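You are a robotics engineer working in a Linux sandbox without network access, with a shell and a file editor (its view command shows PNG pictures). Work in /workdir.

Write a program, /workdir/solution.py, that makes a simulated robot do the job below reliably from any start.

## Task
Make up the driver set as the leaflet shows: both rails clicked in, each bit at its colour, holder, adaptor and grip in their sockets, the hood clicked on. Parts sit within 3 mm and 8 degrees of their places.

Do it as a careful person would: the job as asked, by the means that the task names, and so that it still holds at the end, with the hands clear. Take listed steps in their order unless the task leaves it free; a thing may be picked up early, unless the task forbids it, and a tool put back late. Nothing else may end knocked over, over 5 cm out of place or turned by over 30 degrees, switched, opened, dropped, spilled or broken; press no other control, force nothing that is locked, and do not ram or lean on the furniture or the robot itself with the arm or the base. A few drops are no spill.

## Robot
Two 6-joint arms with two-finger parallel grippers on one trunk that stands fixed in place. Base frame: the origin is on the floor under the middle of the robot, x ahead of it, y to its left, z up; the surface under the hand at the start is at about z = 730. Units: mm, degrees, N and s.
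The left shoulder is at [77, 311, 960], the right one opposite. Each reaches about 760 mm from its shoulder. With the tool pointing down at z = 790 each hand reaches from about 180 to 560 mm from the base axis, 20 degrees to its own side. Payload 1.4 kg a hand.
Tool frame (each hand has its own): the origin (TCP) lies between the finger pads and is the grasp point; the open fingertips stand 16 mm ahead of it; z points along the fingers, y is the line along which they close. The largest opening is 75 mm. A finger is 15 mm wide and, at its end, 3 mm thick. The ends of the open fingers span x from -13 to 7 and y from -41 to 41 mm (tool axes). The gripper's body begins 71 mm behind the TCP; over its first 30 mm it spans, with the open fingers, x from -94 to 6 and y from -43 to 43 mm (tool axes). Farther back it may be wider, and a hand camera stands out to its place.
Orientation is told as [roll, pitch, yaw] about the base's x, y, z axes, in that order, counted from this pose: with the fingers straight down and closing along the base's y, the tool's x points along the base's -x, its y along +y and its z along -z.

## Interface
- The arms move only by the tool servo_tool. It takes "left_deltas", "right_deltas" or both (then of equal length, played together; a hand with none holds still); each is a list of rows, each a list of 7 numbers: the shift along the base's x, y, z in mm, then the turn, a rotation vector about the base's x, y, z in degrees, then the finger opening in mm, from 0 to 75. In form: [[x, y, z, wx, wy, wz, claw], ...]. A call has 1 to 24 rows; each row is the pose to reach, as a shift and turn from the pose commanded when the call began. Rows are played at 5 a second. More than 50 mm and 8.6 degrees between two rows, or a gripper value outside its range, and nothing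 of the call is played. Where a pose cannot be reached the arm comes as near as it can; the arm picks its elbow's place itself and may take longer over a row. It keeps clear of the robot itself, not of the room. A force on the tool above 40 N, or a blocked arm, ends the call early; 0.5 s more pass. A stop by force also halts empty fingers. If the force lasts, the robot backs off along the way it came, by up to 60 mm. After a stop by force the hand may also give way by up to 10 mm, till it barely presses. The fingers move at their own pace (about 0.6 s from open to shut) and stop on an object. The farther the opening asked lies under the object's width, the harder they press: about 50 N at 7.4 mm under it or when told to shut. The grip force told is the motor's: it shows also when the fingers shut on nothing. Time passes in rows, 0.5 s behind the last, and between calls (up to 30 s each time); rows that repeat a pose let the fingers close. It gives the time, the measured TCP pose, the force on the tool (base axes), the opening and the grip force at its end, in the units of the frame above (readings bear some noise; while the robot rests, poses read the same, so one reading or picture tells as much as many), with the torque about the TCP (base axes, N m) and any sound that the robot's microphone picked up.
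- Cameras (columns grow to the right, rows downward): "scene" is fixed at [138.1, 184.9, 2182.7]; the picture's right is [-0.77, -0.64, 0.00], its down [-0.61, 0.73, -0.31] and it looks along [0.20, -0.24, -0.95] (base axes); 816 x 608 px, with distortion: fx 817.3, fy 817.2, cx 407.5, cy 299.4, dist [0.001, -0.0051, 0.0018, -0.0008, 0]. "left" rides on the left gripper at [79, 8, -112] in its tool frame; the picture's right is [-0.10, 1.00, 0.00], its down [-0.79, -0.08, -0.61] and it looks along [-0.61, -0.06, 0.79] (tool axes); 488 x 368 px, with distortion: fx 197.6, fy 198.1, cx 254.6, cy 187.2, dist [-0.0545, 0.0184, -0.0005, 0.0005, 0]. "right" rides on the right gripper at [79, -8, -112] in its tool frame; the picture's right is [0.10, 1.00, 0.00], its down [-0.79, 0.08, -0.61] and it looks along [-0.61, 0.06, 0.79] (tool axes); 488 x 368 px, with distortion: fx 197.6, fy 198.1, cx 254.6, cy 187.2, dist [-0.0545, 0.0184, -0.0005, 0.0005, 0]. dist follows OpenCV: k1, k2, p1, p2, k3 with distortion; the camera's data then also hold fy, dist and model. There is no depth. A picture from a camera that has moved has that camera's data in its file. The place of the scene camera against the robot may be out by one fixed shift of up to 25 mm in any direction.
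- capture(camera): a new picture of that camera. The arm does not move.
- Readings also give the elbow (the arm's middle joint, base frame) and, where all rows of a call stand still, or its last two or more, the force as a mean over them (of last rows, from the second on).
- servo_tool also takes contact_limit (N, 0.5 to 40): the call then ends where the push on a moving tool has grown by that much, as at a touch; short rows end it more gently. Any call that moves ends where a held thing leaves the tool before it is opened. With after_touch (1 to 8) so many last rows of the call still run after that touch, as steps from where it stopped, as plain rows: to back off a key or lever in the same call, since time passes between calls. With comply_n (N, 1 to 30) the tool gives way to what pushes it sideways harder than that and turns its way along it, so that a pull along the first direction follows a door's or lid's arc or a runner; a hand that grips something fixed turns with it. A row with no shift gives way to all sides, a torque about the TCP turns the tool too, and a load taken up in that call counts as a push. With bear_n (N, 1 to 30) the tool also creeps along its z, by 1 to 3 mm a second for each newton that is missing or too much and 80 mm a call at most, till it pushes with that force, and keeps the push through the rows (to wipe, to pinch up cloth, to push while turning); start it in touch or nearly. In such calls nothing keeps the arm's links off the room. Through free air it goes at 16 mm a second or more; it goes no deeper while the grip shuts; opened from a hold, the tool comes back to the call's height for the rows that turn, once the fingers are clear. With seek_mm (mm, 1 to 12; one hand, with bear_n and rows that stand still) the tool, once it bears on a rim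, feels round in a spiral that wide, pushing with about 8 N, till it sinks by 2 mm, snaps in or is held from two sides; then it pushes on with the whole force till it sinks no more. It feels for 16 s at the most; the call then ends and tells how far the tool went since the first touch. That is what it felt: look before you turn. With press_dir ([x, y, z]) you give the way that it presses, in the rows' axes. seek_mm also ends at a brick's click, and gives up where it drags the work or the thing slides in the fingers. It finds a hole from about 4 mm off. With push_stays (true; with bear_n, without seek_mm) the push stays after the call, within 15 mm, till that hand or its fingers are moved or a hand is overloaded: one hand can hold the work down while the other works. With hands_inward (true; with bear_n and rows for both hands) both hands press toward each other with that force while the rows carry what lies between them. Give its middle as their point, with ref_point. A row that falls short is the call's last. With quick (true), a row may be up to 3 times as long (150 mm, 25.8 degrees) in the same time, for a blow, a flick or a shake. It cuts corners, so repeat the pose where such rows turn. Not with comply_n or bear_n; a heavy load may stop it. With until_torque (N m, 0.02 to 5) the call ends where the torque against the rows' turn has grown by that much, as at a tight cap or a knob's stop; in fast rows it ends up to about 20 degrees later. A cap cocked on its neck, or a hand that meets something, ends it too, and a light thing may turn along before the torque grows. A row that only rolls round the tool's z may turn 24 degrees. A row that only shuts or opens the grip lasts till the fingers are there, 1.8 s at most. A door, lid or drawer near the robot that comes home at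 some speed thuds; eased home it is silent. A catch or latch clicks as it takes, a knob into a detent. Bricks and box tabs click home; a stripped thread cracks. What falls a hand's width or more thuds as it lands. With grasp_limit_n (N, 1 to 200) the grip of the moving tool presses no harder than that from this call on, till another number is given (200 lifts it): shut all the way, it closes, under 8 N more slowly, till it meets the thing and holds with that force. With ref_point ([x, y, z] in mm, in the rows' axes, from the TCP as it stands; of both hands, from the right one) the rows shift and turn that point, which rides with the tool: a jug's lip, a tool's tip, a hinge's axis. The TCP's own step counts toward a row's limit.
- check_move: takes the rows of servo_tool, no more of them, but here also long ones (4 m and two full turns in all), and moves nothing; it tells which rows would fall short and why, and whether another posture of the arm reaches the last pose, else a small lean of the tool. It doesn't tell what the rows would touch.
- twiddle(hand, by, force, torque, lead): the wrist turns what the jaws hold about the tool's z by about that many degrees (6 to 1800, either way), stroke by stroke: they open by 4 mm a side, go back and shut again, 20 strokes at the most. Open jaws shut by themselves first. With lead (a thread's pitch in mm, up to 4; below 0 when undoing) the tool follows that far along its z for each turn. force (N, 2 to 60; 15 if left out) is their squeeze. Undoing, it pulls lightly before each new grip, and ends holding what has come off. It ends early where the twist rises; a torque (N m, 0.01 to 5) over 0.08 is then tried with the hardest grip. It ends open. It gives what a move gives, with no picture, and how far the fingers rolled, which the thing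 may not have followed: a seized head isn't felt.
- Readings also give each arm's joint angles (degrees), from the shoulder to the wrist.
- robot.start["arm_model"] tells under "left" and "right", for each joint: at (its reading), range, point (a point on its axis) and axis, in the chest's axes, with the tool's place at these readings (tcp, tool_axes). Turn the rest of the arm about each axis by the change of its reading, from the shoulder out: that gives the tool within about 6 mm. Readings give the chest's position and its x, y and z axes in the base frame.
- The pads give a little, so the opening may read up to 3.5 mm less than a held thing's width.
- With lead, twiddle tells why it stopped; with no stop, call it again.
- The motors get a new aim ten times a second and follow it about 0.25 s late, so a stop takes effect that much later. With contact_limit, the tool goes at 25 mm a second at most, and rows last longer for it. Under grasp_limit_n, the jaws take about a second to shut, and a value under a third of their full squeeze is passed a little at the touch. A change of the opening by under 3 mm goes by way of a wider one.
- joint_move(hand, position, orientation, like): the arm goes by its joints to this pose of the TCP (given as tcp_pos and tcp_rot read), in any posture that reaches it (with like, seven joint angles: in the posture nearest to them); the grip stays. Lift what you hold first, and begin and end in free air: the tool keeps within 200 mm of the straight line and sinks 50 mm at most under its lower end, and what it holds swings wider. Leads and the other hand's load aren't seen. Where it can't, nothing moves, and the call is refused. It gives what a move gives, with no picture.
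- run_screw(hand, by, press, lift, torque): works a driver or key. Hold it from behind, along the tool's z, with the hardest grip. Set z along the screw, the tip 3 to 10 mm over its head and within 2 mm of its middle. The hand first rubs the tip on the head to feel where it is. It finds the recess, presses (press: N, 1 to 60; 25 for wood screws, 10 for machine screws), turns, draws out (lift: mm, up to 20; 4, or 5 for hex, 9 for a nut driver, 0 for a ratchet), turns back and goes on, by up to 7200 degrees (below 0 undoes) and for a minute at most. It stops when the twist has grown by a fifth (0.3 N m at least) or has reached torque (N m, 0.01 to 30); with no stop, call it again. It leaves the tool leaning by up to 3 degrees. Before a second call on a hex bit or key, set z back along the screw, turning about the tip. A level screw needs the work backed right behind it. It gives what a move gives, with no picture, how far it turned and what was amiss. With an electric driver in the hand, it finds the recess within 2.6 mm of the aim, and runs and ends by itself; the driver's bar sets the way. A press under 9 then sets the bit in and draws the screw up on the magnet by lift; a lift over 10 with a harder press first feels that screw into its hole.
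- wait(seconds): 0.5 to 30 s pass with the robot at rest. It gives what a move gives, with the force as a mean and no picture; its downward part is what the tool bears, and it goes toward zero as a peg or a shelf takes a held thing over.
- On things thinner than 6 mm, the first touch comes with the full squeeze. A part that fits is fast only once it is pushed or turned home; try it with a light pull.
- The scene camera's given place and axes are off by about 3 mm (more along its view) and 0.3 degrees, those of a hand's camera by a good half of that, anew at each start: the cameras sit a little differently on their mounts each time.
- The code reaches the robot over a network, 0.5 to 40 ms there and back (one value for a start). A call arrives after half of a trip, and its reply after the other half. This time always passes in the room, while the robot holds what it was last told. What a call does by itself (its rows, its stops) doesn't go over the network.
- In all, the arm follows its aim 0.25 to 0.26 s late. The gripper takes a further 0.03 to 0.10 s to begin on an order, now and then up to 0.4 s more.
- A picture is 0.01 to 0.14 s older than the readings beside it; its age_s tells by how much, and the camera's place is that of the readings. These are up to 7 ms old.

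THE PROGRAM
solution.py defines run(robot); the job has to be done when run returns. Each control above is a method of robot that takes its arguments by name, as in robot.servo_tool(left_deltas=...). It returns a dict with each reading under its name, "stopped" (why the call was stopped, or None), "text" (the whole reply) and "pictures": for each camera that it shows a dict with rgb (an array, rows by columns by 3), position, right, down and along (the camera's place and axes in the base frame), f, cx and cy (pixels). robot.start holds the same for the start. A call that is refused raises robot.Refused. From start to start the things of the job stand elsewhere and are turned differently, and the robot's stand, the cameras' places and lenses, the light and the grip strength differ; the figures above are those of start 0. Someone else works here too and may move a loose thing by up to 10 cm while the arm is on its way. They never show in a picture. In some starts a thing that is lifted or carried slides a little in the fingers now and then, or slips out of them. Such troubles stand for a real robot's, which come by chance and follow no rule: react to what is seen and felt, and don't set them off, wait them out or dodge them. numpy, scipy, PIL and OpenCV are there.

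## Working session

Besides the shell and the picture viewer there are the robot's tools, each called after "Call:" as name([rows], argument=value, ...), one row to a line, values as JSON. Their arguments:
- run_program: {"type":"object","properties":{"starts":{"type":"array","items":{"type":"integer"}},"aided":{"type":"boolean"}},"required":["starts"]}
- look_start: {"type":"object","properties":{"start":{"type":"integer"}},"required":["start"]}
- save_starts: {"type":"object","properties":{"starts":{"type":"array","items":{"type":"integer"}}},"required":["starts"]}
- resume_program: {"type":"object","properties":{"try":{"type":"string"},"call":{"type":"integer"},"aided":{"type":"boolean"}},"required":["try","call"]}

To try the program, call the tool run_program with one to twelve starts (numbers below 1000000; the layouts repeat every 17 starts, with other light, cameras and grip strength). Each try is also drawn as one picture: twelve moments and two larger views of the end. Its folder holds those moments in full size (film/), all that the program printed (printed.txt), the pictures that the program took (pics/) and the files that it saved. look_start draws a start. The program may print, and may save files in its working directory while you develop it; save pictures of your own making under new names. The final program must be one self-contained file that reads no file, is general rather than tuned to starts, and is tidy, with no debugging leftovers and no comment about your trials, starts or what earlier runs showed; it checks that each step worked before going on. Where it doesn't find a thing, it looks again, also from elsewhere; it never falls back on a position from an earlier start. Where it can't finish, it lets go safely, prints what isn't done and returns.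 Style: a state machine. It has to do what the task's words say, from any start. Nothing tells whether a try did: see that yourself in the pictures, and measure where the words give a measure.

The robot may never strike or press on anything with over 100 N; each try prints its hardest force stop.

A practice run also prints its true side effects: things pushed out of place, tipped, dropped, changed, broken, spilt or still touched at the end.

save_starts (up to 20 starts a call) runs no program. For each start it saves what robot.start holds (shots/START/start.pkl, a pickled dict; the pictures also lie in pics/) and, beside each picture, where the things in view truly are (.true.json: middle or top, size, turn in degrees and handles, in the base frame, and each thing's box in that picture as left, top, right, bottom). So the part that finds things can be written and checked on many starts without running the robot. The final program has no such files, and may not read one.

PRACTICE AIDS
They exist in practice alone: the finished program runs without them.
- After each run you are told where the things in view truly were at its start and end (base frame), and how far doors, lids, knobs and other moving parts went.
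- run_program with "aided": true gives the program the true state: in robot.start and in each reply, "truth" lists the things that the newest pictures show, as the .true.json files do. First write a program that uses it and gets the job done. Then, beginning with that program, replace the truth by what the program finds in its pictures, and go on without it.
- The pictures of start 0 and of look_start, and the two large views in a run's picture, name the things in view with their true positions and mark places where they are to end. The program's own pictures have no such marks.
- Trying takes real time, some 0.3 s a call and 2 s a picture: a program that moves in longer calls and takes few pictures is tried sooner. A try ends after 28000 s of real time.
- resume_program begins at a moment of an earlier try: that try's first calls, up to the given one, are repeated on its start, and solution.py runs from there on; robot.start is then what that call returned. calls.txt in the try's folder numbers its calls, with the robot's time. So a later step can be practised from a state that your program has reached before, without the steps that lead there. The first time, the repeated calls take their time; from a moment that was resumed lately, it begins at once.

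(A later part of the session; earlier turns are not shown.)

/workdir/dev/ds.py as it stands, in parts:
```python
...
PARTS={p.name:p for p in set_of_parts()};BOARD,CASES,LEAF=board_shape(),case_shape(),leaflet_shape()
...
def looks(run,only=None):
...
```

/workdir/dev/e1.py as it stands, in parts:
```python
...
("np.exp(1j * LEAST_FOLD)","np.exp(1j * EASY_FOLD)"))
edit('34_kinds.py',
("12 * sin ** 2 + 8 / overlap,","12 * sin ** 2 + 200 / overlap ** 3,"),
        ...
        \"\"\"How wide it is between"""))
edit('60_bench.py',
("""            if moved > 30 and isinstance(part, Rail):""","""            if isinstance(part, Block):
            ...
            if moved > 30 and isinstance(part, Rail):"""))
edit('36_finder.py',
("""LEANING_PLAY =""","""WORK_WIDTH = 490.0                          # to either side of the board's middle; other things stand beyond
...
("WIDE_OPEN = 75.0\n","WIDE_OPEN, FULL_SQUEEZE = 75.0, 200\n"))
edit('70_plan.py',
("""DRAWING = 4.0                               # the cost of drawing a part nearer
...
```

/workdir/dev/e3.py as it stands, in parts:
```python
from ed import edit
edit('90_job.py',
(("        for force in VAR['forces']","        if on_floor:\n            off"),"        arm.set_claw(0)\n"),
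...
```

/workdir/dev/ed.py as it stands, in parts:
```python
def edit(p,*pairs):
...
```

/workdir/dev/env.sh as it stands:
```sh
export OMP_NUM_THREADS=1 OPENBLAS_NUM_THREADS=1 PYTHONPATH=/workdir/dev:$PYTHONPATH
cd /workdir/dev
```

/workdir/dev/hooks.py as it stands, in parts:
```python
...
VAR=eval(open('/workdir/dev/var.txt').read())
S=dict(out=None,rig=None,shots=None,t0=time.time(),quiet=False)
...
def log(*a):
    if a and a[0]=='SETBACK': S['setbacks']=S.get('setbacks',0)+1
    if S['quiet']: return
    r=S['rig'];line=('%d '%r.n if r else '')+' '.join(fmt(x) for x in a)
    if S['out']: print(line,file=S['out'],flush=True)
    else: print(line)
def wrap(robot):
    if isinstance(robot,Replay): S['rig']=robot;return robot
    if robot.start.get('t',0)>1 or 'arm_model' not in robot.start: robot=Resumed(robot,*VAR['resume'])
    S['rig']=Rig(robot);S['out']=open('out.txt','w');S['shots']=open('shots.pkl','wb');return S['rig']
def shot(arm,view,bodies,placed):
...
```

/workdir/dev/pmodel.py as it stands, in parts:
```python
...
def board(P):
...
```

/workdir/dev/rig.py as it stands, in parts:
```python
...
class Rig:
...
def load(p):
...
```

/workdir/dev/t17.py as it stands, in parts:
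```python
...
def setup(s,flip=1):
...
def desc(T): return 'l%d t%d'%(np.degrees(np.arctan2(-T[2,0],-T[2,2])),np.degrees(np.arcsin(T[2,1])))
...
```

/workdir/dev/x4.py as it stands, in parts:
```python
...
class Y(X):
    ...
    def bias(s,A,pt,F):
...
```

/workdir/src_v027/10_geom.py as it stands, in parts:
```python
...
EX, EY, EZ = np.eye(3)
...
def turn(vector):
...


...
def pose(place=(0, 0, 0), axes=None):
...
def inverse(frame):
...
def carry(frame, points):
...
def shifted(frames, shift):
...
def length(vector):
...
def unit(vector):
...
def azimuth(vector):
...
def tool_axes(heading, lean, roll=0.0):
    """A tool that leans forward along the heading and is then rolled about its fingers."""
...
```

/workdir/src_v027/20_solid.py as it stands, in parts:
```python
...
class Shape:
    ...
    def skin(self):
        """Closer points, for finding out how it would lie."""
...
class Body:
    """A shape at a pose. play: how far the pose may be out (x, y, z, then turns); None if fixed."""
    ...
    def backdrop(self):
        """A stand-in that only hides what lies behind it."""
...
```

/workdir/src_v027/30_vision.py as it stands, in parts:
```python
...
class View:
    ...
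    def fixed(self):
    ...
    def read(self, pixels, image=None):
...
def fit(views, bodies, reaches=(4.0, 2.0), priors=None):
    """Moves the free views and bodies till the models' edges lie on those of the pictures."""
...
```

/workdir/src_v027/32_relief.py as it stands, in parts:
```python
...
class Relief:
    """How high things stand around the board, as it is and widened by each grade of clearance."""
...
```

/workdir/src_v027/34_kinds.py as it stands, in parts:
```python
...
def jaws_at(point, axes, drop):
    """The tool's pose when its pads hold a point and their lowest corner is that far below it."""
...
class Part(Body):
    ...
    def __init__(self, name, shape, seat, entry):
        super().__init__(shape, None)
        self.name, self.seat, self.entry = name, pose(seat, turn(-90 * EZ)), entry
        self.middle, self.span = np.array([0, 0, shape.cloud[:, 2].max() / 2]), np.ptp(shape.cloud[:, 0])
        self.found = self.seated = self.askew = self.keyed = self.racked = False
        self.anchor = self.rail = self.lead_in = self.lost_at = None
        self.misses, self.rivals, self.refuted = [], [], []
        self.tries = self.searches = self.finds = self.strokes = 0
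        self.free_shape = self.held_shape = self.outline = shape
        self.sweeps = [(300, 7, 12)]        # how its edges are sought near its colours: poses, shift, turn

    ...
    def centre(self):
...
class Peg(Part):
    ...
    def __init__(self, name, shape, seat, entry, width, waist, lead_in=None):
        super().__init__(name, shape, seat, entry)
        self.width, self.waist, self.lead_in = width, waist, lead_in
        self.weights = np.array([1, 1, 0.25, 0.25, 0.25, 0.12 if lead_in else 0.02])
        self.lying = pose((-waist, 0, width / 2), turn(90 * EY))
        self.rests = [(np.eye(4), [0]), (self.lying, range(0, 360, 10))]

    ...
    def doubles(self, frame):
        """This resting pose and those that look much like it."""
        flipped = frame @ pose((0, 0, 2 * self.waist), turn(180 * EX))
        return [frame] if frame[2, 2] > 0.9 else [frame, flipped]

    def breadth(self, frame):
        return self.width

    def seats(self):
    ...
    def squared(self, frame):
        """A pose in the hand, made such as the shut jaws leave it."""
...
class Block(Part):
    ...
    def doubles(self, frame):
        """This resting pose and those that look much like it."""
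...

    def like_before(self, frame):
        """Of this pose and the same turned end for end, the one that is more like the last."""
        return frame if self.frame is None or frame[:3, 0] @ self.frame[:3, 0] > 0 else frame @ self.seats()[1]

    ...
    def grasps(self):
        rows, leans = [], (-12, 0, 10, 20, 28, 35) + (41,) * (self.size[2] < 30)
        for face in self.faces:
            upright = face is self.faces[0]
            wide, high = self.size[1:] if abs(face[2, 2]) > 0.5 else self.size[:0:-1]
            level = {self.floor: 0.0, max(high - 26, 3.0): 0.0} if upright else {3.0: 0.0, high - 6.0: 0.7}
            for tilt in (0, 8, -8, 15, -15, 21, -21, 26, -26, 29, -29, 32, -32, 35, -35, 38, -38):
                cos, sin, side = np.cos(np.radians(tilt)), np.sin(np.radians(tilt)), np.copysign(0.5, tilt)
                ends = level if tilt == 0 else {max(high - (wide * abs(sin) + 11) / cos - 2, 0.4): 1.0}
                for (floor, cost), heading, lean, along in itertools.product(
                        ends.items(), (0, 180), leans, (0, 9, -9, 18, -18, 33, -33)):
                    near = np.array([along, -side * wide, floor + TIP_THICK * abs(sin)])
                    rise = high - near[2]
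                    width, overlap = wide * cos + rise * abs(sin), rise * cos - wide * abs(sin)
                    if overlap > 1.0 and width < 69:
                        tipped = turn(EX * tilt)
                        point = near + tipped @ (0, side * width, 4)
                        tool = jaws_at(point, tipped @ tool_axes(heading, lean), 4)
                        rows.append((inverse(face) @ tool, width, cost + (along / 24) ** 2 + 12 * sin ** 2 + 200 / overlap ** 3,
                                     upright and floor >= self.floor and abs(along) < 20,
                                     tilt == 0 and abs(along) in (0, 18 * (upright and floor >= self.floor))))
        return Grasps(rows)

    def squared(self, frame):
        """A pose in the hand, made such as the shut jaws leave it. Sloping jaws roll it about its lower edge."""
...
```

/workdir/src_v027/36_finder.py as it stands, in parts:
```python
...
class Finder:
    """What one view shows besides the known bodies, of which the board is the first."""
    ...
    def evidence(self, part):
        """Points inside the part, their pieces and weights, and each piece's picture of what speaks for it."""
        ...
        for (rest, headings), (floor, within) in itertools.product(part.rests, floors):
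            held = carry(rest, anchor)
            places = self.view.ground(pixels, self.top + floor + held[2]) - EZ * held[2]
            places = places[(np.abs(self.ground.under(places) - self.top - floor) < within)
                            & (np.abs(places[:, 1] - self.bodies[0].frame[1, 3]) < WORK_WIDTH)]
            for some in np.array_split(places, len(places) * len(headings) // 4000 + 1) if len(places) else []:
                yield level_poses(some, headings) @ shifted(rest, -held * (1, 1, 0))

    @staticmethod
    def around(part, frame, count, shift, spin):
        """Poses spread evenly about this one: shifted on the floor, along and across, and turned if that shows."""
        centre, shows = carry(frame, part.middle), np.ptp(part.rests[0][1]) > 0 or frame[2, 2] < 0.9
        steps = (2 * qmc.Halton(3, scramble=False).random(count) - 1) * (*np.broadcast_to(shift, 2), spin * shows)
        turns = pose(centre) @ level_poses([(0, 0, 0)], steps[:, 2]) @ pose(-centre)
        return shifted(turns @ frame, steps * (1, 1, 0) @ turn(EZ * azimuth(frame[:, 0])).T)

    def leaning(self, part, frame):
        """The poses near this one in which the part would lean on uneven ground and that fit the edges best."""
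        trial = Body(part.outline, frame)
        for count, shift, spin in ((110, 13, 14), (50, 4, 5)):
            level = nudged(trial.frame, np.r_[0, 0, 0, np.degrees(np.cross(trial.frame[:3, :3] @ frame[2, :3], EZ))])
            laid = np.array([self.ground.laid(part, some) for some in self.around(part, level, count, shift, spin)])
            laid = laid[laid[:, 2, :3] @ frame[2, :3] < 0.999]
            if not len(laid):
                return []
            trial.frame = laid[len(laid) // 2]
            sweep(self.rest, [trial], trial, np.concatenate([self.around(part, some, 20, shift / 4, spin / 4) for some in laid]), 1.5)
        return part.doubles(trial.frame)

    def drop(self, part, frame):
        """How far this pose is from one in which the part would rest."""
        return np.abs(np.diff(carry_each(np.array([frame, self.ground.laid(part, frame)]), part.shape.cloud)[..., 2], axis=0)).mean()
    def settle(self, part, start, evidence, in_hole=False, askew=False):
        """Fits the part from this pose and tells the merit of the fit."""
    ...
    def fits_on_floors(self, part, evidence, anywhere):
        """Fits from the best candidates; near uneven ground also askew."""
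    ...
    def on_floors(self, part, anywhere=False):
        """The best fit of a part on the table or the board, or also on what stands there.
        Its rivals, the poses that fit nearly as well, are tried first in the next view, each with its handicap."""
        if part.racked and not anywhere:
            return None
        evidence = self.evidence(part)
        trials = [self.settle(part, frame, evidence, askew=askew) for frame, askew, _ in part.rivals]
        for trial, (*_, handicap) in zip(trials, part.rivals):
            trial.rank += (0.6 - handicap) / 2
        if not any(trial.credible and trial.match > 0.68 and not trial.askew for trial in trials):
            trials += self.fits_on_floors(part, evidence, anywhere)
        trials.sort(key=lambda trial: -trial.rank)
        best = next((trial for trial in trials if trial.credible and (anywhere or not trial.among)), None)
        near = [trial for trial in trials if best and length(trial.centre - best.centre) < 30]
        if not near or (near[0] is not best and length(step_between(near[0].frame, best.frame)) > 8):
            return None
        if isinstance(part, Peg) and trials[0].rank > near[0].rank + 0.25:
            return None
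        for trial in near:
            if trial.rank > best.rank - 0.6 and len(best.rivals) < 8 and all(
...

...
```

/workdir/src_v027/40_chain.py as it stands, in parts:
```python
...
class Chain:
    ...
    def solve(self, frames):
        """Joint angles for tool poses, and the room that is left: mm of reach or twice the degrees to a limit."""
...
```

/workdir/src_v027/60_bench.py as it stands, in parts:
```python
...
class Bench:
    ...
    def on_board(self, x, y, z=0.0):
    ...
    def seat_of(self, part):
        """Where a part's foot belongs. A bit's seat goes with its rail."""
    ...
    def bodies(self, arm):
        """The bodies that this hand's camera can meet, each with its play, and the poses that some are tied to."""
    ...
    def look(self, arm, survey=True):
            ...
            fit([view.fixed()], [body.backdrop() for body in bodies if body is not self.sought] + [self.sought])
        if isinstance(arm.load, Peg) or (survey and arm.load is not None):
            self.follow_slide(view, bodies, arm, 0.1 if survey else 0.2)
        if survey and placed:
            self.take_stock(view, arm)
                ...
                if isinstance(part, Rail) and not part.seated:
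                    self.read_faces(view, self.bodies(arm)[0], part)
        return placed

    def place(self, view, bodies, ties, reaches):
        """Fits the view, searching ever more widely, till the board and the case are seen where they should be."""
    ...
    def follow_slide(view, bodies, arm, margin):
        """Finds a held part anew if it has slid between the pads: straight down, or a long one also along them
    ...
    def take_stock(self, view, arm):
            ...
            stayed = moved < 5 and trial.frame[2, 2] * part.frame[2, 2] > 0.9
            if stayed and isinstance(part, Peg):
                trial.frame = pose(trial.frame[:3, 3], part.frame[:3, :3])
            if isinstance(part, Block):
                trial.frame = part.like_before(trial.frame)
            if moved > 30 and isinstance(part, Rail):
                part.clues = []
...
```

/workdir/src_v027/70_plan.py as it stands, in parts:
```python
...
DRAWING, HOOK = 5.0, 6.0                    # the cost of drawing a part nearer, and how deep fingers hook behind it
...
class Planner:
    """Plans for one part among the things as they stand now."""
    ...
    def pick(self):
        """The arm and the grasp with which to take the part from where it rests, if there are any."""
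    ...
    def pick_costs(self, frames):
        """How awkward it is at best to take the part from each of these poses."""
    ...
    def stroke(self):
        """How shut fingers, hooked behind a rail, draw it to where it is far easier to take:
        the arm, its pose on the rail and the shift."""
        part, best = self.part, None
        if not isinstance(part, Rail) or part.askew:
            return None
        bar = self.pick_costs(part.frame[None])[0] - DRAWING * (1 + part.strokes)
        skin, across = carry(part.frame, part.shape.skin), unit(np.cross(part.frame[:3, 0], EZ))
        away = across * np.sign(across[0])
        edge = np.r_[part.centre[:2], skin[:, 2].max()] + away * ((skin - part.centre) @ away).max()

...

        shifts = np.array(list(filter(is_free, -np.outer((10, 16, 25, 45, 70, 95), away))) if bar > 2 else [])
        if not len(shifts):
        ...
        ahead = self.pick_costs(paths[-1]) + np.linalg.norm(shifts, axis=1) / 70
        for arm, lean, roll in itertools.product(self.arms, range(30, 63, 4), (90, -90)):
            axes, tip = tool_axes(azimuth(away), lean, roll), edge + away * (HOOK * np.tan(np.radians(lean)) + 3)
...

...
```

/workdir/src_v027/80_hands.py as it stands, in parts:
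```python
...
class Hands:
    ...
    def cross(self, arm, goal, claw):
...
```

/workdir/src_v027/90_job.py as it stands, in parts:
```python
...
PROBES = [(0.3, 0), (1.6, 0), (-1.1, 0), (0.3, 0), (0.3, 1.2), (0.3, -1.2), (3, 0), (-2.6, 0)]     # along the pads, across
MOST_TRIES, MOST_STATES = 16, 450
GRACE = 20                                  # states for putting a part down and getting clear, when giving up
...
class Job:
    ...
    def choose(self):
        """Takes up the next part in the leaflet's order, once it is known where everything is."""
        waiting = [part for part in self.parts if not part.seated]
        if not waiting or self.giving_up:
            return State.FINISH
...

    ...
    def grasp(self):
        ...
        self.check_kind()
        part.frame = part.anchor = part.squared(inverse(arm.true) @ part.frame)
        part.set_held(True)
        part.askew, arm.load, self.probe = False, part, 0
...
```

```bash
. /workdir/dev/env.sh; cat > t66.py <<'EOF'
from ds import *
run,ks,name=sys.argv[1],eval(sys.argv[2]),sys.argv[3]
for s,v,B,K,T in looks(run,ks):
    P=[(p,k) for p,k in zip(s['parts'],K) if p[0]==name];part=PARTS[name]
    others=[k for p,k in zip(s['parts'],K) if p[0]!=name]
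    if P and P[0][0][2]:
        f=P[0][1].frame
        for g in (f,f@pose((0,0,2*30.4),turn(180*EX))):
            t=Body(part.held_shape,g,np.array([1,.3,1,.3,1,.3]),on_hand=True);sc=[b.backdrop() for b in B+others]+[t];fit([v],sc,(2.5,1.5));print(s['n'],'held',round(t.match,2),round(t.seen),end=' | ')
        print();continue
    F=Finder(v,B+others,Relief(B[0],B[:3]));ev=F.evidence(part)
    tr=[F.settle(part,g,ev) for g in part.doubles(P[0][1].frame)] if P else list(F.fits_on_floors(part,ev,True))
    c0=min([carry(f,part.middle) for n,f,_ in T if n==name],key=lambda c:length(c-tr[0].centre))
    print(s['n'],*['e%.0f m%.2f n%d c%.2f r%.2f d%d %s |'%(length(t.centre-c0),t.match,t.seen,t.colour,t.rank,t.reach,t.credible) for t in sorted(tr,key=lambda t:-t.rank)[:4]])
EOF
python3 t66.py 028_start32 '[489,491,493,497,499,501,509,511,513,519,522,524,531,595,597,607,609]' 'white bit'
```

```text
489 e11 m0.64 n53 c1.16 r2.11 d154 True | e1 m0.49 n52 c1.18 r1.88 d158 True | e26 m0.34 n51 c1.08 r1.67 d134 False | e11 m0.61 n43 c1.16 r1.64 d153 True |
491 e1 m0.74 n31 c1.15 r2.11 d210 True | e12 m0.28 n36 c0.86 r1.36 d206 False |
493 e0 m0.53 n29 c0.99 r1.77 d152 True | e12 m0.44 n43 c0.80 r1.66 d147 True |
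497 held 0.68 28 | 497 held 0.84 25 | 
499 held 0.58 31 | 499 held 0.65 28 | 
501 held 0.56 32 | 501 held 0.59 29 | 
509 e0 m0.84 n30 c1.11 r2.24 d224 True | e0 m0.76 n29 c1.09 r2.12 d224 True | e11 m0.74 n31 c0.81 r2.02 d223 True | e11 m0.74 n31 c0.80 r2.01 d223 True |
511 e2 m0.56 n25 c0.77 r1.67 d238 True | e9 m0.53 n26 c0.68 r1.61 d238 True |
513 e2 m0.56 n39 c0.38 r1.63 d151 False | e10 m0.39 n40 c0.35 r1.35 d151 False |
519 held 0.31 24 | 519 held 0.57 26 | 
522 held 0.31 26 | 522 held 0.56 25 | 
524 held 0.32 20 | 524 held 0.45 22 | 
531 e23 m0.32 n50 c0.96 r1.62 d148 False | e32 m0.62 n38 c0.93 r1.57 d200 False | e23 m0.43 n39 c1.18 r1.43 d190 False | e32 m0.47 n35 c0.88 r1.31 d199 False |
595 e3 m0.55 n24 c0.64 r1.59 d291 True | e3 m0.46 n24 c0.56 r1.41 d291 False | e3 m0.43 n23 c0.57 r1.35 d292 False | e3 m0.45 n22 c0.66 r1.04 d291 False |
597 e1 m0.66 n24 c0.84 r1.85 d244 True | e3 m0.59 n28 c0.58 r1.67 d243 True | e9 m0.64 n27 c0.37 r1.64 d243 True | e2 m0.65 n23 c0.84 r1.44 d245 True |
607 e2 m0.60 n37 c0.78 r1.85 d221 True | e10 m0.59 n35 c-0.01 r1.46 d223 False |
609 e0 m0.71 n24 c0.88 r1.93 d247 True | e11 m0.69 n20 c0.72 r1.80 d249 True | e1 m0.59 n25 c0.93 r1.79 d247 True | e11 m0.68 n21 c0.65 r1.75 d249 True |
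```

```bash
. /workdir/dev/env.sh; cat > e4.py <<'EOF'
from ed import edit
edit('34_kinds.py',
("""cost + (along / 24) ** 2 + 12 * sin ** 2 + 200 / overlap ** 3,
                                     upright and floor >= self.floor and abs(along) < 20,
                                     tilt == 0 and abs(along) in (0, 18 * (upright and floor >= self.floor))))
""","""cost + (along / 24) ** 2 + (wide * sin) ** 2 / 20 + 200 / overlap ** 3,
                                     final and abs(along) < 20, tilt == 0 and abs(along) in (0, 18 * final)))
"""),
("""                        tool = jaws_at(point, tipped @ tool_axes(heading, lean), 4)
""","""                        tool = jaws_at(point, tipped @ tool_axes(heading, lean), 4)
                        final = upright and tilt == 0 and floor >= self.floor
"""),
("""        self.lying = pose((-waist, 0, width / 2), turn(90 * EY))
""","""        self.lying, self.reverse = pose((-waist, 0, width / 2), turn(90 * EY)), pose((0, 0, 2 * waist), turn(180 * EX))
"""),
("""        flipped = frame @ pose((0, 0, 2 * self.waist), turn(180 * EX))
        return [frame] if frame[2, 2] > 0.9 else [frame, flipped]
""","""        return [frame] if frame[2, 2] > 0.9 else [frame, frame @ self.reverse]
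"""),
("self.anchor = self.rail = self.lead_in = self.lost_at = None","self.anchor = self.rail = self.lead_in = self.lost_at = self.lead = None"))
edit('36_finder.py',
("""            trial.rank += (0.6 - handicap) / 2
""","""            trial.rank += (0.6 - handicap) / 2
        if isinstance(part, Peg) and trials:
            trials += [self.settle(part, frame, evidence, askew=trials[0].askew)
                       for frame in part.doubles(trials[0].frame)[1:]]
"""))
edit('60_bench.py',
("""        if isinstance(arm.load, Peg) or (survey and arm.load is not None):
            self.follow_slide(view, bodies, arm, 0.1 if survey else 0.2)
""","""        if survey and arm.load is not None and arm.load.lead is not None:
            self.read_ends(view, bodies, arm.load)
        if arm.load is not None and (survey or (isinstance(arm.load, Peg) and not arm.bias.any())):
            self.follow_slide(view, bodies, arm, 0.1 if survey else 0.2)
"""),
("""                    self.read_faces(view, self.bodies(arm)[0], part)
""","""                    self.read_faces(view, self.bodies(arm)[0], part)
                elif part is self.sought and part.lead is not None and part.frame[2, 2] < 0.9:
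                    self.read_ends(view, self.bodies(arm)[0], part)
"""),
("""            if stayed and isinstance(part, Peg):
                trial.frame = pose(trial.frame[:3, 3], part.frame[:3, :3])
""","""            if stayed and isinstance(part, Peg):
                trial.frame = pose(trial.frame[:3, 3], part.frame[:3, :3])
            elif isinstance(part, Peg) and (moved > 5 or trial.frame[:3, 2] @ part.frame[:3, 2] < 0.9):
                part.lead = 0.0 if trial.frame[2, 2] < 0.9 else None
"""),
("""    @staticmethod
    def read_faces(""","""    @staticmethod
    def read_ends(view, bodies, peg):
        \"\"\"Turns a peg that has fallen over end for end once it has fitted the pictures better that way round.\"\"\"
        trials = [Body(peg.shape, frame, np.array([1, 1, 1, 1, 1, 1.0]), peg.on_hand)
                  for frame in (peg.frame, peg.frame @ peg.reverse)]
        for trial in trials:
            fit([view.fixed()], [body.backdrop() for body in bodies if body is not peg] + [trial], (2.5, 1.5))
        if min(trial.seen for trial in trials) > 12:
            peg.lead += trials[0].match - trials[1].match
        log("ends", peg.name, peg.lead, trials[0].match, trials[1].match, trials[0].seen, trials[1].seen)  #D
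        if peg.lead < 0:
            peg.lead, peg.frame, peg.match, peg.rivals = -peg.lead, peg.frame @ peg.reverse, trials[1].match, []
            peg.anchor = peg.frame

    @staticmethod
    def read_faces("""))
edit('70_plan.py',
("hooked behind a rail, draw it","hooked behind a rail or the hood, draw it"),
("the arm, its pose on the rail and the shift","the arm, its pose on the part and the shift"),
("if not isinstance(part, Rail) or part.askew:","if not isinstance(part, Block) or part.askew:"),
("bar = self.pick_costs(part.frame[None])[0] - DRAWING * (1 + part.strokes)","bar = self.pick_costs(part.frame[None])[0] + 2 * len(part.misses) - DRAWING * (1 + part.strokes)"),
("(10, 16, 25, 45, 70, 95)","(10, 16, 25, 45, 70, 95, 120)"),
("range(30, 63, 4)","range(46, 63, 4)"))
edit('90_job.py',
("""        part.frame = part.anchor = part.squared(inverse(arm.true) @ part.frame)
""","""        held = inverse(arm.true) @ part.frame
        by_edges = arm.opening > part.width + 0.6
        part.frame = part.anchor = shifted(held, -EY * carry(held, part.middle)) if by_edges else part.squared(held)
"""),
("""        waiting = [part for part in self.parts if not part.seated]
""","""        self.parts[:] = [part for part in self.parts if part.seated or part.tries <= MOST_TRIES - 2 or not VAR.get('drops') or log("SKIP", part.name)]  #D
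        waiting = [part for part in self.parts if not part.seated]
"""),
("MOST_TRIES, MOST_STATES = 16, 450","MOST_TRIES, MOST_STATES = 16, 900"))
EOF
python3 e4.py
python3 - <<'EOF'
p='/workdir/dev/hooks.py';s=open(p).read()
s=s.replace("""    if S['quiet']: return
""","""    if a and a[0] in('GRASP','CARRY','LINE_UP','SET_DOWN','RECOVER','CHOOSE'): S['state'],S['part'],S['moves']=a[0],a[1],0
    if a and a[0]=='  shut': S['state']='LIFT'
    if a and a[0]=='  way': S['state']='CROSS'
    if a and a[0]=='  look' and S.get('state')=='CROSS': S['state']='DOWN'
    if S['quiet']: return
""")
s=s.replace("    S['rig']=Rig(robot);","    if VAR.get('drops'): robot=Dropper(robot)\n    S['rig']=Rig(robot);")
s+='''
class Dropper:
    "lets parts fall on purpose, to try the recovery"
    def __init__(s,robot):
        s.robot=robot;s.start=robot.start;s.Refused=robot.Refused
        r=np.random.default_rng(int(abs(robot.start['pictures']['scene']['rgb'].sum()))+VAR.get('seed',0));s.plan={}
        for n in ['rail']+[c+' bit' for c in 'red orange yellow green blue purple pink white'.split()]+['holder','adaptor','grip','hood']:
            if r.random()<VAR['drops'].get(n,VAR['drops']['bit'] if 'bit' in n else 0): s.plan[n]=(r.choice(['LIFT','CROSS','DOWN'],p=[.25,.35,.4]),r.uniform(.55,1) if n else 0,r.random())
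    def __getattr__(s,name):
        if name.startswith('__'): raise AttributeError(name)
        def call(**kw):
            p=s.plan.get(S.get('part'))
            if name=='servo_tool' and p and p[0]==S.get('state'):
                key=list(kw)[0];rows=kw[key];side=key[:-7]
                if len(rows)>=7:
                    del s.plan[S['part']];k=int((len(rows)-3)*(p[1] if p[0]=='LIFT' else p[2]*(.75 if p[0]=='DOWN' else 1)))
                    w=min(75,(58 if S['part']=='hood' else 20)+14)
                    o=dict(s.robot.servo_tool(**{key:rows[:k+1]+[r[:6]+[w] for r in rows[k+1:k+3]]+[rows[min(k+2,len(rows)-1)][:6]+[c] for c in(w,0,0)]}))
                    o['stopped']='dropped on purpose';log('DROP',S['part'],p[0],np.array(o[side+'_tcp_pos']));return o
            return getattr(s.robot,name)(**kw)
        return call
'''
open(p,'w').write(s)
EOF
cat ../src/05_dev.py; echo "dict(drops=dict(bit=.4,rail=.4,holder=.6,adaptor=.6,grip=.5,hood=.7),seed=0)" > var.txt;  echo 'dict(setbacks=40,calls=1400,real=6000)' > limit.txt; cd ..; python3 build.py; cd dev; cat t56.py; cat t17.py
```

```text
import sys; sys.path.insert(0, "/workdir/dev"); from hooks import log, shot, wrap, finish, halt, VAR  #D
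2462 lines
from t17 import *
for s in eval(sys.argv[1]):
    B,arms=setup(s);o=''
    for p in B.parts[:2]:
        t0=time.time();P=Planner(B,arms,p);k=P.stroke();o+=' | %s now %.1f '%(carry(inverse(B.board.frame),p.centre).round(),P.pick_costs(p.frame[None])[0])
        if k:
            o+='%s %s %s room %d'%(k[0].side,desc(p.frame@k[1]),k[2][:2],k[0].solve(p.frame@k[1])[1]);p.frame=shifted(p.frame,k[2]);r=P.pick()
            o+=' -> %.1f %s %s (%.1fs)'%(P.pick_costs(p.frame[None])[0],r and desc(p.frame@r[1][0]),r and r[1][3],time.time()-t0)
    print(s,o)
B,arms=setup(12);p=B.parts[0]
for at in ((215,50),(225,0),(215,-20)):
    p.frame=pose(B.on_board(*at,-10),turn(90*EZ));p.strokes=0;o=''
    for _ in range(3):
        P=Planner(B,arms,p);k=P.stroke();o+=' | %.1f'%P.pick_costs(p.frame[None])[0]
        if not k: break
        o+=' %s %s %s'%(k[0].side,desc(p.frame@k[1]),k[2][:2]);p.frame=shifted(p.frame,k[2]);p.strokes+=1
    print(at,o)
# plans on the true layouts
from lib import *
from t7 import truth
import hooks;hooks.S['quiet']=True
TN={'rail':'bit rail','holder':'silver bit holder','adaptor':'gold socket adaptor','grip':'stubby grip','hood':'clear hood'}
def tname(p): return TN.get(p.name,p.name.replace(' bit',' collar bit'))
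class R:
    def __init__(s,st): s.start=st
def setup(s,flip=1):
    st=pickle.load(open(f'/workdir/shots/{s}/start.pkl','rb'));B=Bench();c=CASE[s]+(740,);T=truth(s)
    B.board.frame=B.case.frame=pose(c);lf=[t for t in T if 'leaf' in t['name']];B.leaflet.frame=pose((c[0]+225,c[1],730));B.ground=Relief(B.board,[B.board,B.case,B.leaflet])
    for p in B.parts:
        t=[t for t in T if t['name']==tname(p)]
        if not t: print('no',p.name);continue
        t=t[0];T.remove(t);tilt=t.get('tilt',0)
        ax=turn(EZ*t['yaw'])@(turn(EX*tilt*(flip if tilt>45 else 1)) if isinstance(p,Block) else turn(EY*tilt))
        if 0<tilt<45 and ax[0,2]<0: ax=turn(EZ*t['yaw'])@turn(-EX*tilt)
        p.frame=pose(np.array(t['centre'])-ax@p.middle,ax);p.found=True;p.keyed=bool(p.lead_in) and p.name!='adaptor'
        if p.keyed: p.frame=pose(p.frame[:3,3],turn(-90*EZ))
    return B,[Arm(R(st),k) for k in('left','right')]
def desc(T): return 'l%d t%d'%(np.degrees(np.arctan2(-T[2,0],-T[2,2])),np.degrees(np.arcsin(T[2,1])))
if __name__=='__main__':
  for s in eval(sys.argv[1]):
    B,arms=setup(s,int(sys.argv[2]) if len(sys.argv)>2 else 1);out=[];t0=time.time()
    for p in B.parts:
        if p.frame is None: continue
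        o=p.name[:3]+':'
        for k in range(5):
            P=Planner(B,arms,p);r=P.pick()
            if not r: o+='NO PICK';break
            arm,g=r;T=p.frame@g[0];c=P.way.cost
            for a in arms: a.parked=a is not arm
            p.frame=p.squared(inverse(g[0]));p.on_hand=True
            w=P.delivery(arm,g[3])
            if not w: o+='NO DELIV';break
            U=w.release@inverse(p.frame)
            o+=('%s%d'%(arm.side[0].upper(),c))+('(%s r%d>%s r%d)'%(desc(T),arm.solve(T)[1],desc(U),arm.solve(U)[1]) if c>7 else '');p.on_hand=False
            if w.rest is None: p.frame=w.release;p.seated=True;break
            p.frame=w.rest;o+='@%d,%d '%tuple(w.rest[:2,3]-CASE[s])
        out.append(o)
    print(s,'%.0fs'%(time.time()-t0),' '.join(out),flush=True)
```

```bash
. /workdir/dev/env.sh; cat > t67.py <<'EOF'
from t17 import *
for s in eval(sys.argv[1]):
    B,arms=setup(s);o=''
    for p in B.parts[:-1]: p.frame=B.seat_of(p);p.seated=True
    p=B.parts[-1];t0=time.time();o+=' %s yaw %d '%(carry(inverse(B.board.frame),p.centre).round()[:2],azimuth(p.frame[:,0]))
    for _ in range(3):
        P=Planner(B,arms,p);k=P.stroke();o+='now %.1f '%P.pick_costs(p.frame[None])[0]
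        if not k: break
        o+='STROKE %s %s %s room %d '%(k[0].side,desc(p.frame@k[1]),k[2][:2].round(),k[0].solve(p.frame@k[1])[1]);p.frame=shifted(p.frame,k[2]);p.strokes+=1
    r=P.pick();o+=' -> %s %s %s way %.1f (%.1fs)'%(r and r[0].side,r and desc(p.frame@r[1][0]),r and r[1][3],P.way.cost if r else 0,time.time()-t0)
    print(s,o,flush=True)
EOF
cat > t68.py <<'EOF'
from t17 import *
B,arms=setup(int(sys.argv[1]));p=B.parts[9]
for q in B.parts[:9]: q.frame=B.seat_of(q);q.seated=True
for x in (230,205,165,120,-120,-170,-220):
    o=''
    for y in (-350,-110,20,150,380):
        for yaw in (0,45,90,135):
            p.frame=pose(B.on_board(x,y,0 if -100<x<180 else -10),turn(EZ*yaw))@p.lying;c=Planner(B,arms,p).pick_costs(p.frame[None])[0];o+='%3s'%('%d'%c if np.isfinite(c) else '-')
        o+=' |'
    print('%4d'%x,o,flush=True)
EOF
(python3 t67.py 'range(17)' > /tmp/a.txt &  python3 t68.py 15 > /tmp/b.txt;python3 t68.py 12 >> /tmp/b.txt; wait); cat /tmp/a.txt /tmp/b.txt
```

```text
0  [ 137. -256.] yaw -97 now 25.0 STROKE right l0 t-45 [-119.   15.] room 60 now 0.0  -> right l19 t0 True way 0.0 (0.3s)
1  [  60. -255.] yaw -90 now 0.0  -> right l20 t0 True way 0.0 (0.1s)
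2  [  41. -268.] yaw -73 now 0.1  -> right l28 t0 True way 0.5 (0.1s)
3  [ 108. -270.] yaw 150 now 0.1  -> right l20 t0 True way 0.1 (0.1s)
4  [  33. -365.] yaw 83 now 0.0  -> right l20 t0 True way 0.0 (0.1s)
5  [  56. -238.] yaw -105 now 1.3  -> right l28 t0 True way 1.5 (0.1s)
6  [  60. -255.] yaw -90 now 0.0  -> right l20 t0 True way 0.0 (0.1s)
7  [ 117. -303.] yaw -46 now 0.1  -> right l28 t0 True way 0.3 (0.1s)
8  [  60. -255.] yaw -90 now 0.0  -> right l20 t0 True way 0.0 (0.1s)
9  [  89. -282.] yaw -70 now 0.0  -> right l20 t0 True way 0.0 (0.1s)
10  [ 126. -308.] yaw 2 now 0.1  -> right l20 t0 True way 0.2 (0.1s)
11  [  86. -278.] yaw -48 now 0.0  -> right l20 t0 True way 0.2 (0.1s)
12  [ 117. -257.] yaw 179 now 0.4  -> right l35 t0 True way 1.3 (0.1s)
13  [  72. -230.] yaw 80 now 0.0  -> right l20 t0 True way 0.0 (0.2s)
14  [  89. -202.] yaw -14 now 0.1  -> right l28 t0 True way 0.3 (0.1s)
15  [ 126. -236.] yaw 66 now 4.0  -> right l35 t0 True way 4.4 (0.1s)
16  [ 120. -288.] yaw 84 now 4.6  -> right l35 t0 True way 10.4 (0.1s)
 230   -  -  -  - |  -  -  -  - |  -  -  -  - |  -  -  -  - |  6  6  -  5 |
 205   - 18  -  - | 13  -  -  - |  5  4  -  - |  -  -  -  - |  2  3  -  3 |
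 165   4  4  -  5 |  -  8  5  3 | 10  2  8  3 |  4 12  -  4 |  1  2  4  2 |
 120   -  -  7  - |  2  3  3  1 |  2  2  3  3 |  2  7  3  2 |  1  1  3  1 |
-120   2  1  2  1 |  2  1  1  1 |  2  1  1  1 |  2  1  1  1 |  2  1  1  1 |
-170   3  1  1  2 |  3  2  1  2 |  3  1  1  1 |  3  1  1  1 |  3  2  1  2 |
-220   3  3  3  3 |  3  3  3  3 |  3  3  3  3 |  3  3  3  3 |  3  3  3  3 |
 230   -  -  -  - |  -  -  -  - |  -  -  -  - |  -  -  -  - |  -  -  -  - |
 205   -  -  -  - |  -  -  -  - |  -  -  -  - |  -  -  -  - |  -  -  -  - |
 165  13  4  -  - | 12  -  -  - |  -  -  -  - |  4  8  -  4 |  4  3  -  5 |
 120   1  2  5  3 |  2  -  -  - |  4  -  -  4 |  2 12  5  2 |  1  2  5  3 |
-120   1  1  1  1 |  1  1  1  1 |  1  1  1  1 |  1  1  1  1 |  1  1  1  1 |
-170   2  1  1  1 |  2  1  1  1 |  2  1  1  1 |  2  1  1  1 |  2  1  1  1 |
-220   3  2  1  2 |  3  1  1  1 |  3  1  1  1 |  3  2  1  2 |  3  2  1  2 |
```

```bash
. /workdir/dev/env.sh; cat > e5.py <<'EOF'
from ed import edit
edit('70_plan.py',
("hooked behind a rail or the hood, draw it","hooked behind a lying part, draw it"),
("""        if not isinstance(part, Block) or part.askew:
""","""        hold, along = part.lie()
        if part.askew or abs(along[2]) > 0.5:
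"""),
("""unit(np.cross(part.frame[:3, 0], EZ))
""","""unit(np.cross(along, EZ))
"""),
("edge = np.r_[part.centre[:2], skin[:, 2].max()] + away * ((skin - part.centre) @ away).max()","edge = np.r_[hold[:2], skin[:, 2].max()] + away * ((skin - hold) @ away).max()"))
edit('34_kinds.py',
("""    def breadth(self, frame):
        return self.width
""","""    def lie(self):
        \"\"\"Where it is best taken hold of, and the way of its length.\"\"\"
        return carry(self.frame, self.waist * EZ), self.frame[:3, 2]

    def breadth(self, frame):
        return self.width
"""),
("""    def like_before(self, frame):""","""    def lie(self):
        return self.centre, self.frame[:3, 0]

    def like_before(self, frame):"""))
EOF
python3 e5.py; cd ..; python3 build.py; cd dev; cat > t69.py <<'EOF'
from t17 import *
B,arms=setup(int(sys.argv[1]));p=B.parts[9]
for q in B.parts[:9]: q.frame=B.seat_of(q);q.seated=True
for x in (230,205,165,120):
    o=''
    for y in (-110,20,150):
        for yaw in (0,45,90,135):
            p.frame=pose(B.on_board(x,y,0 if -100<x<180 else -10),turn(EZ*yaw))@p.lying;P=Planner(B,arms,p);k=P.stroke()
            if k: p.frame=shifted(p.frame,k[2])
            c=P.pick_costs(p.frame[None])[0];o+='%4s'%('s'*bool(k)+('%d'%c if np.isfinite(c) else '-'))
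        o+=' |'
    print('%4d'%x,o,flush=True)
EOF
(python3 t69.py 15 > /tmp/a.txt &  python3 t69.py 12 > /tmp/b.txt; wait); cat /tmp/a.txt /tmp/b.txt
```

```text
2470 lines
 230    -   -   -   - |   -   -   -   - |   -   -   -   - |
 205   13   -   -   - |   5   4   -   - |   -   -   -   - |
 165    -   8   5   3 |  10   2   8   3 |   4  s1  s3   4 |
 120    2   3   3   1 |   2   2   3   3 |   2   7   3   2 |
 230    -   -   -   - |   -   -   -   - |   -   -   -   - |
 205    -   -   -   - |   -   -   -   - |   -   -   -   - |
 165   12   -  s3  s7 |   -   -   -   - |   4   8  s3   4 |
 120    2  s3  s4  s4 |   4  s4   -   4 |   2  s3   5   2 |
```

```bash
cd /workdir; ls; cat dev/var.txt dev/limit.txt; wc -l src/*.py solution.py; ls runs 2>/dev/null | tail -5
```

```text
build.py
dev
final_v027.py
pics
runs
shots
solution.py
src
src_v016
src_v021
src_v022
src_v023
src_v024
src_v027
start0
v
dict(drops=dict(bit=.4,rail=.4,holder=.6,adaptor=.6,grip=.5,hood=.7),seed=0)
dict(setbacks=40,calls=1400,real=6000)
     1 src/05_dev.py
    94 src/10_geom.py
   104 src/20_solid.py
   116 src/25_parts.py
   298 src/30_vision.py
    99 src/32_relief.py
   228 src/34_kinds.py
   274 src/36_finder.py
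    82 src/40_chain.py
   249 src/50_arm.py
   256 src/60_bench.py
   165 src/70_plan.py
   103 src/80_hands.py
   401 src/90_job.py
  2470 solution.py
  4940 total
028_start30
028_start31
028_start32
028_start46
028_start65
```

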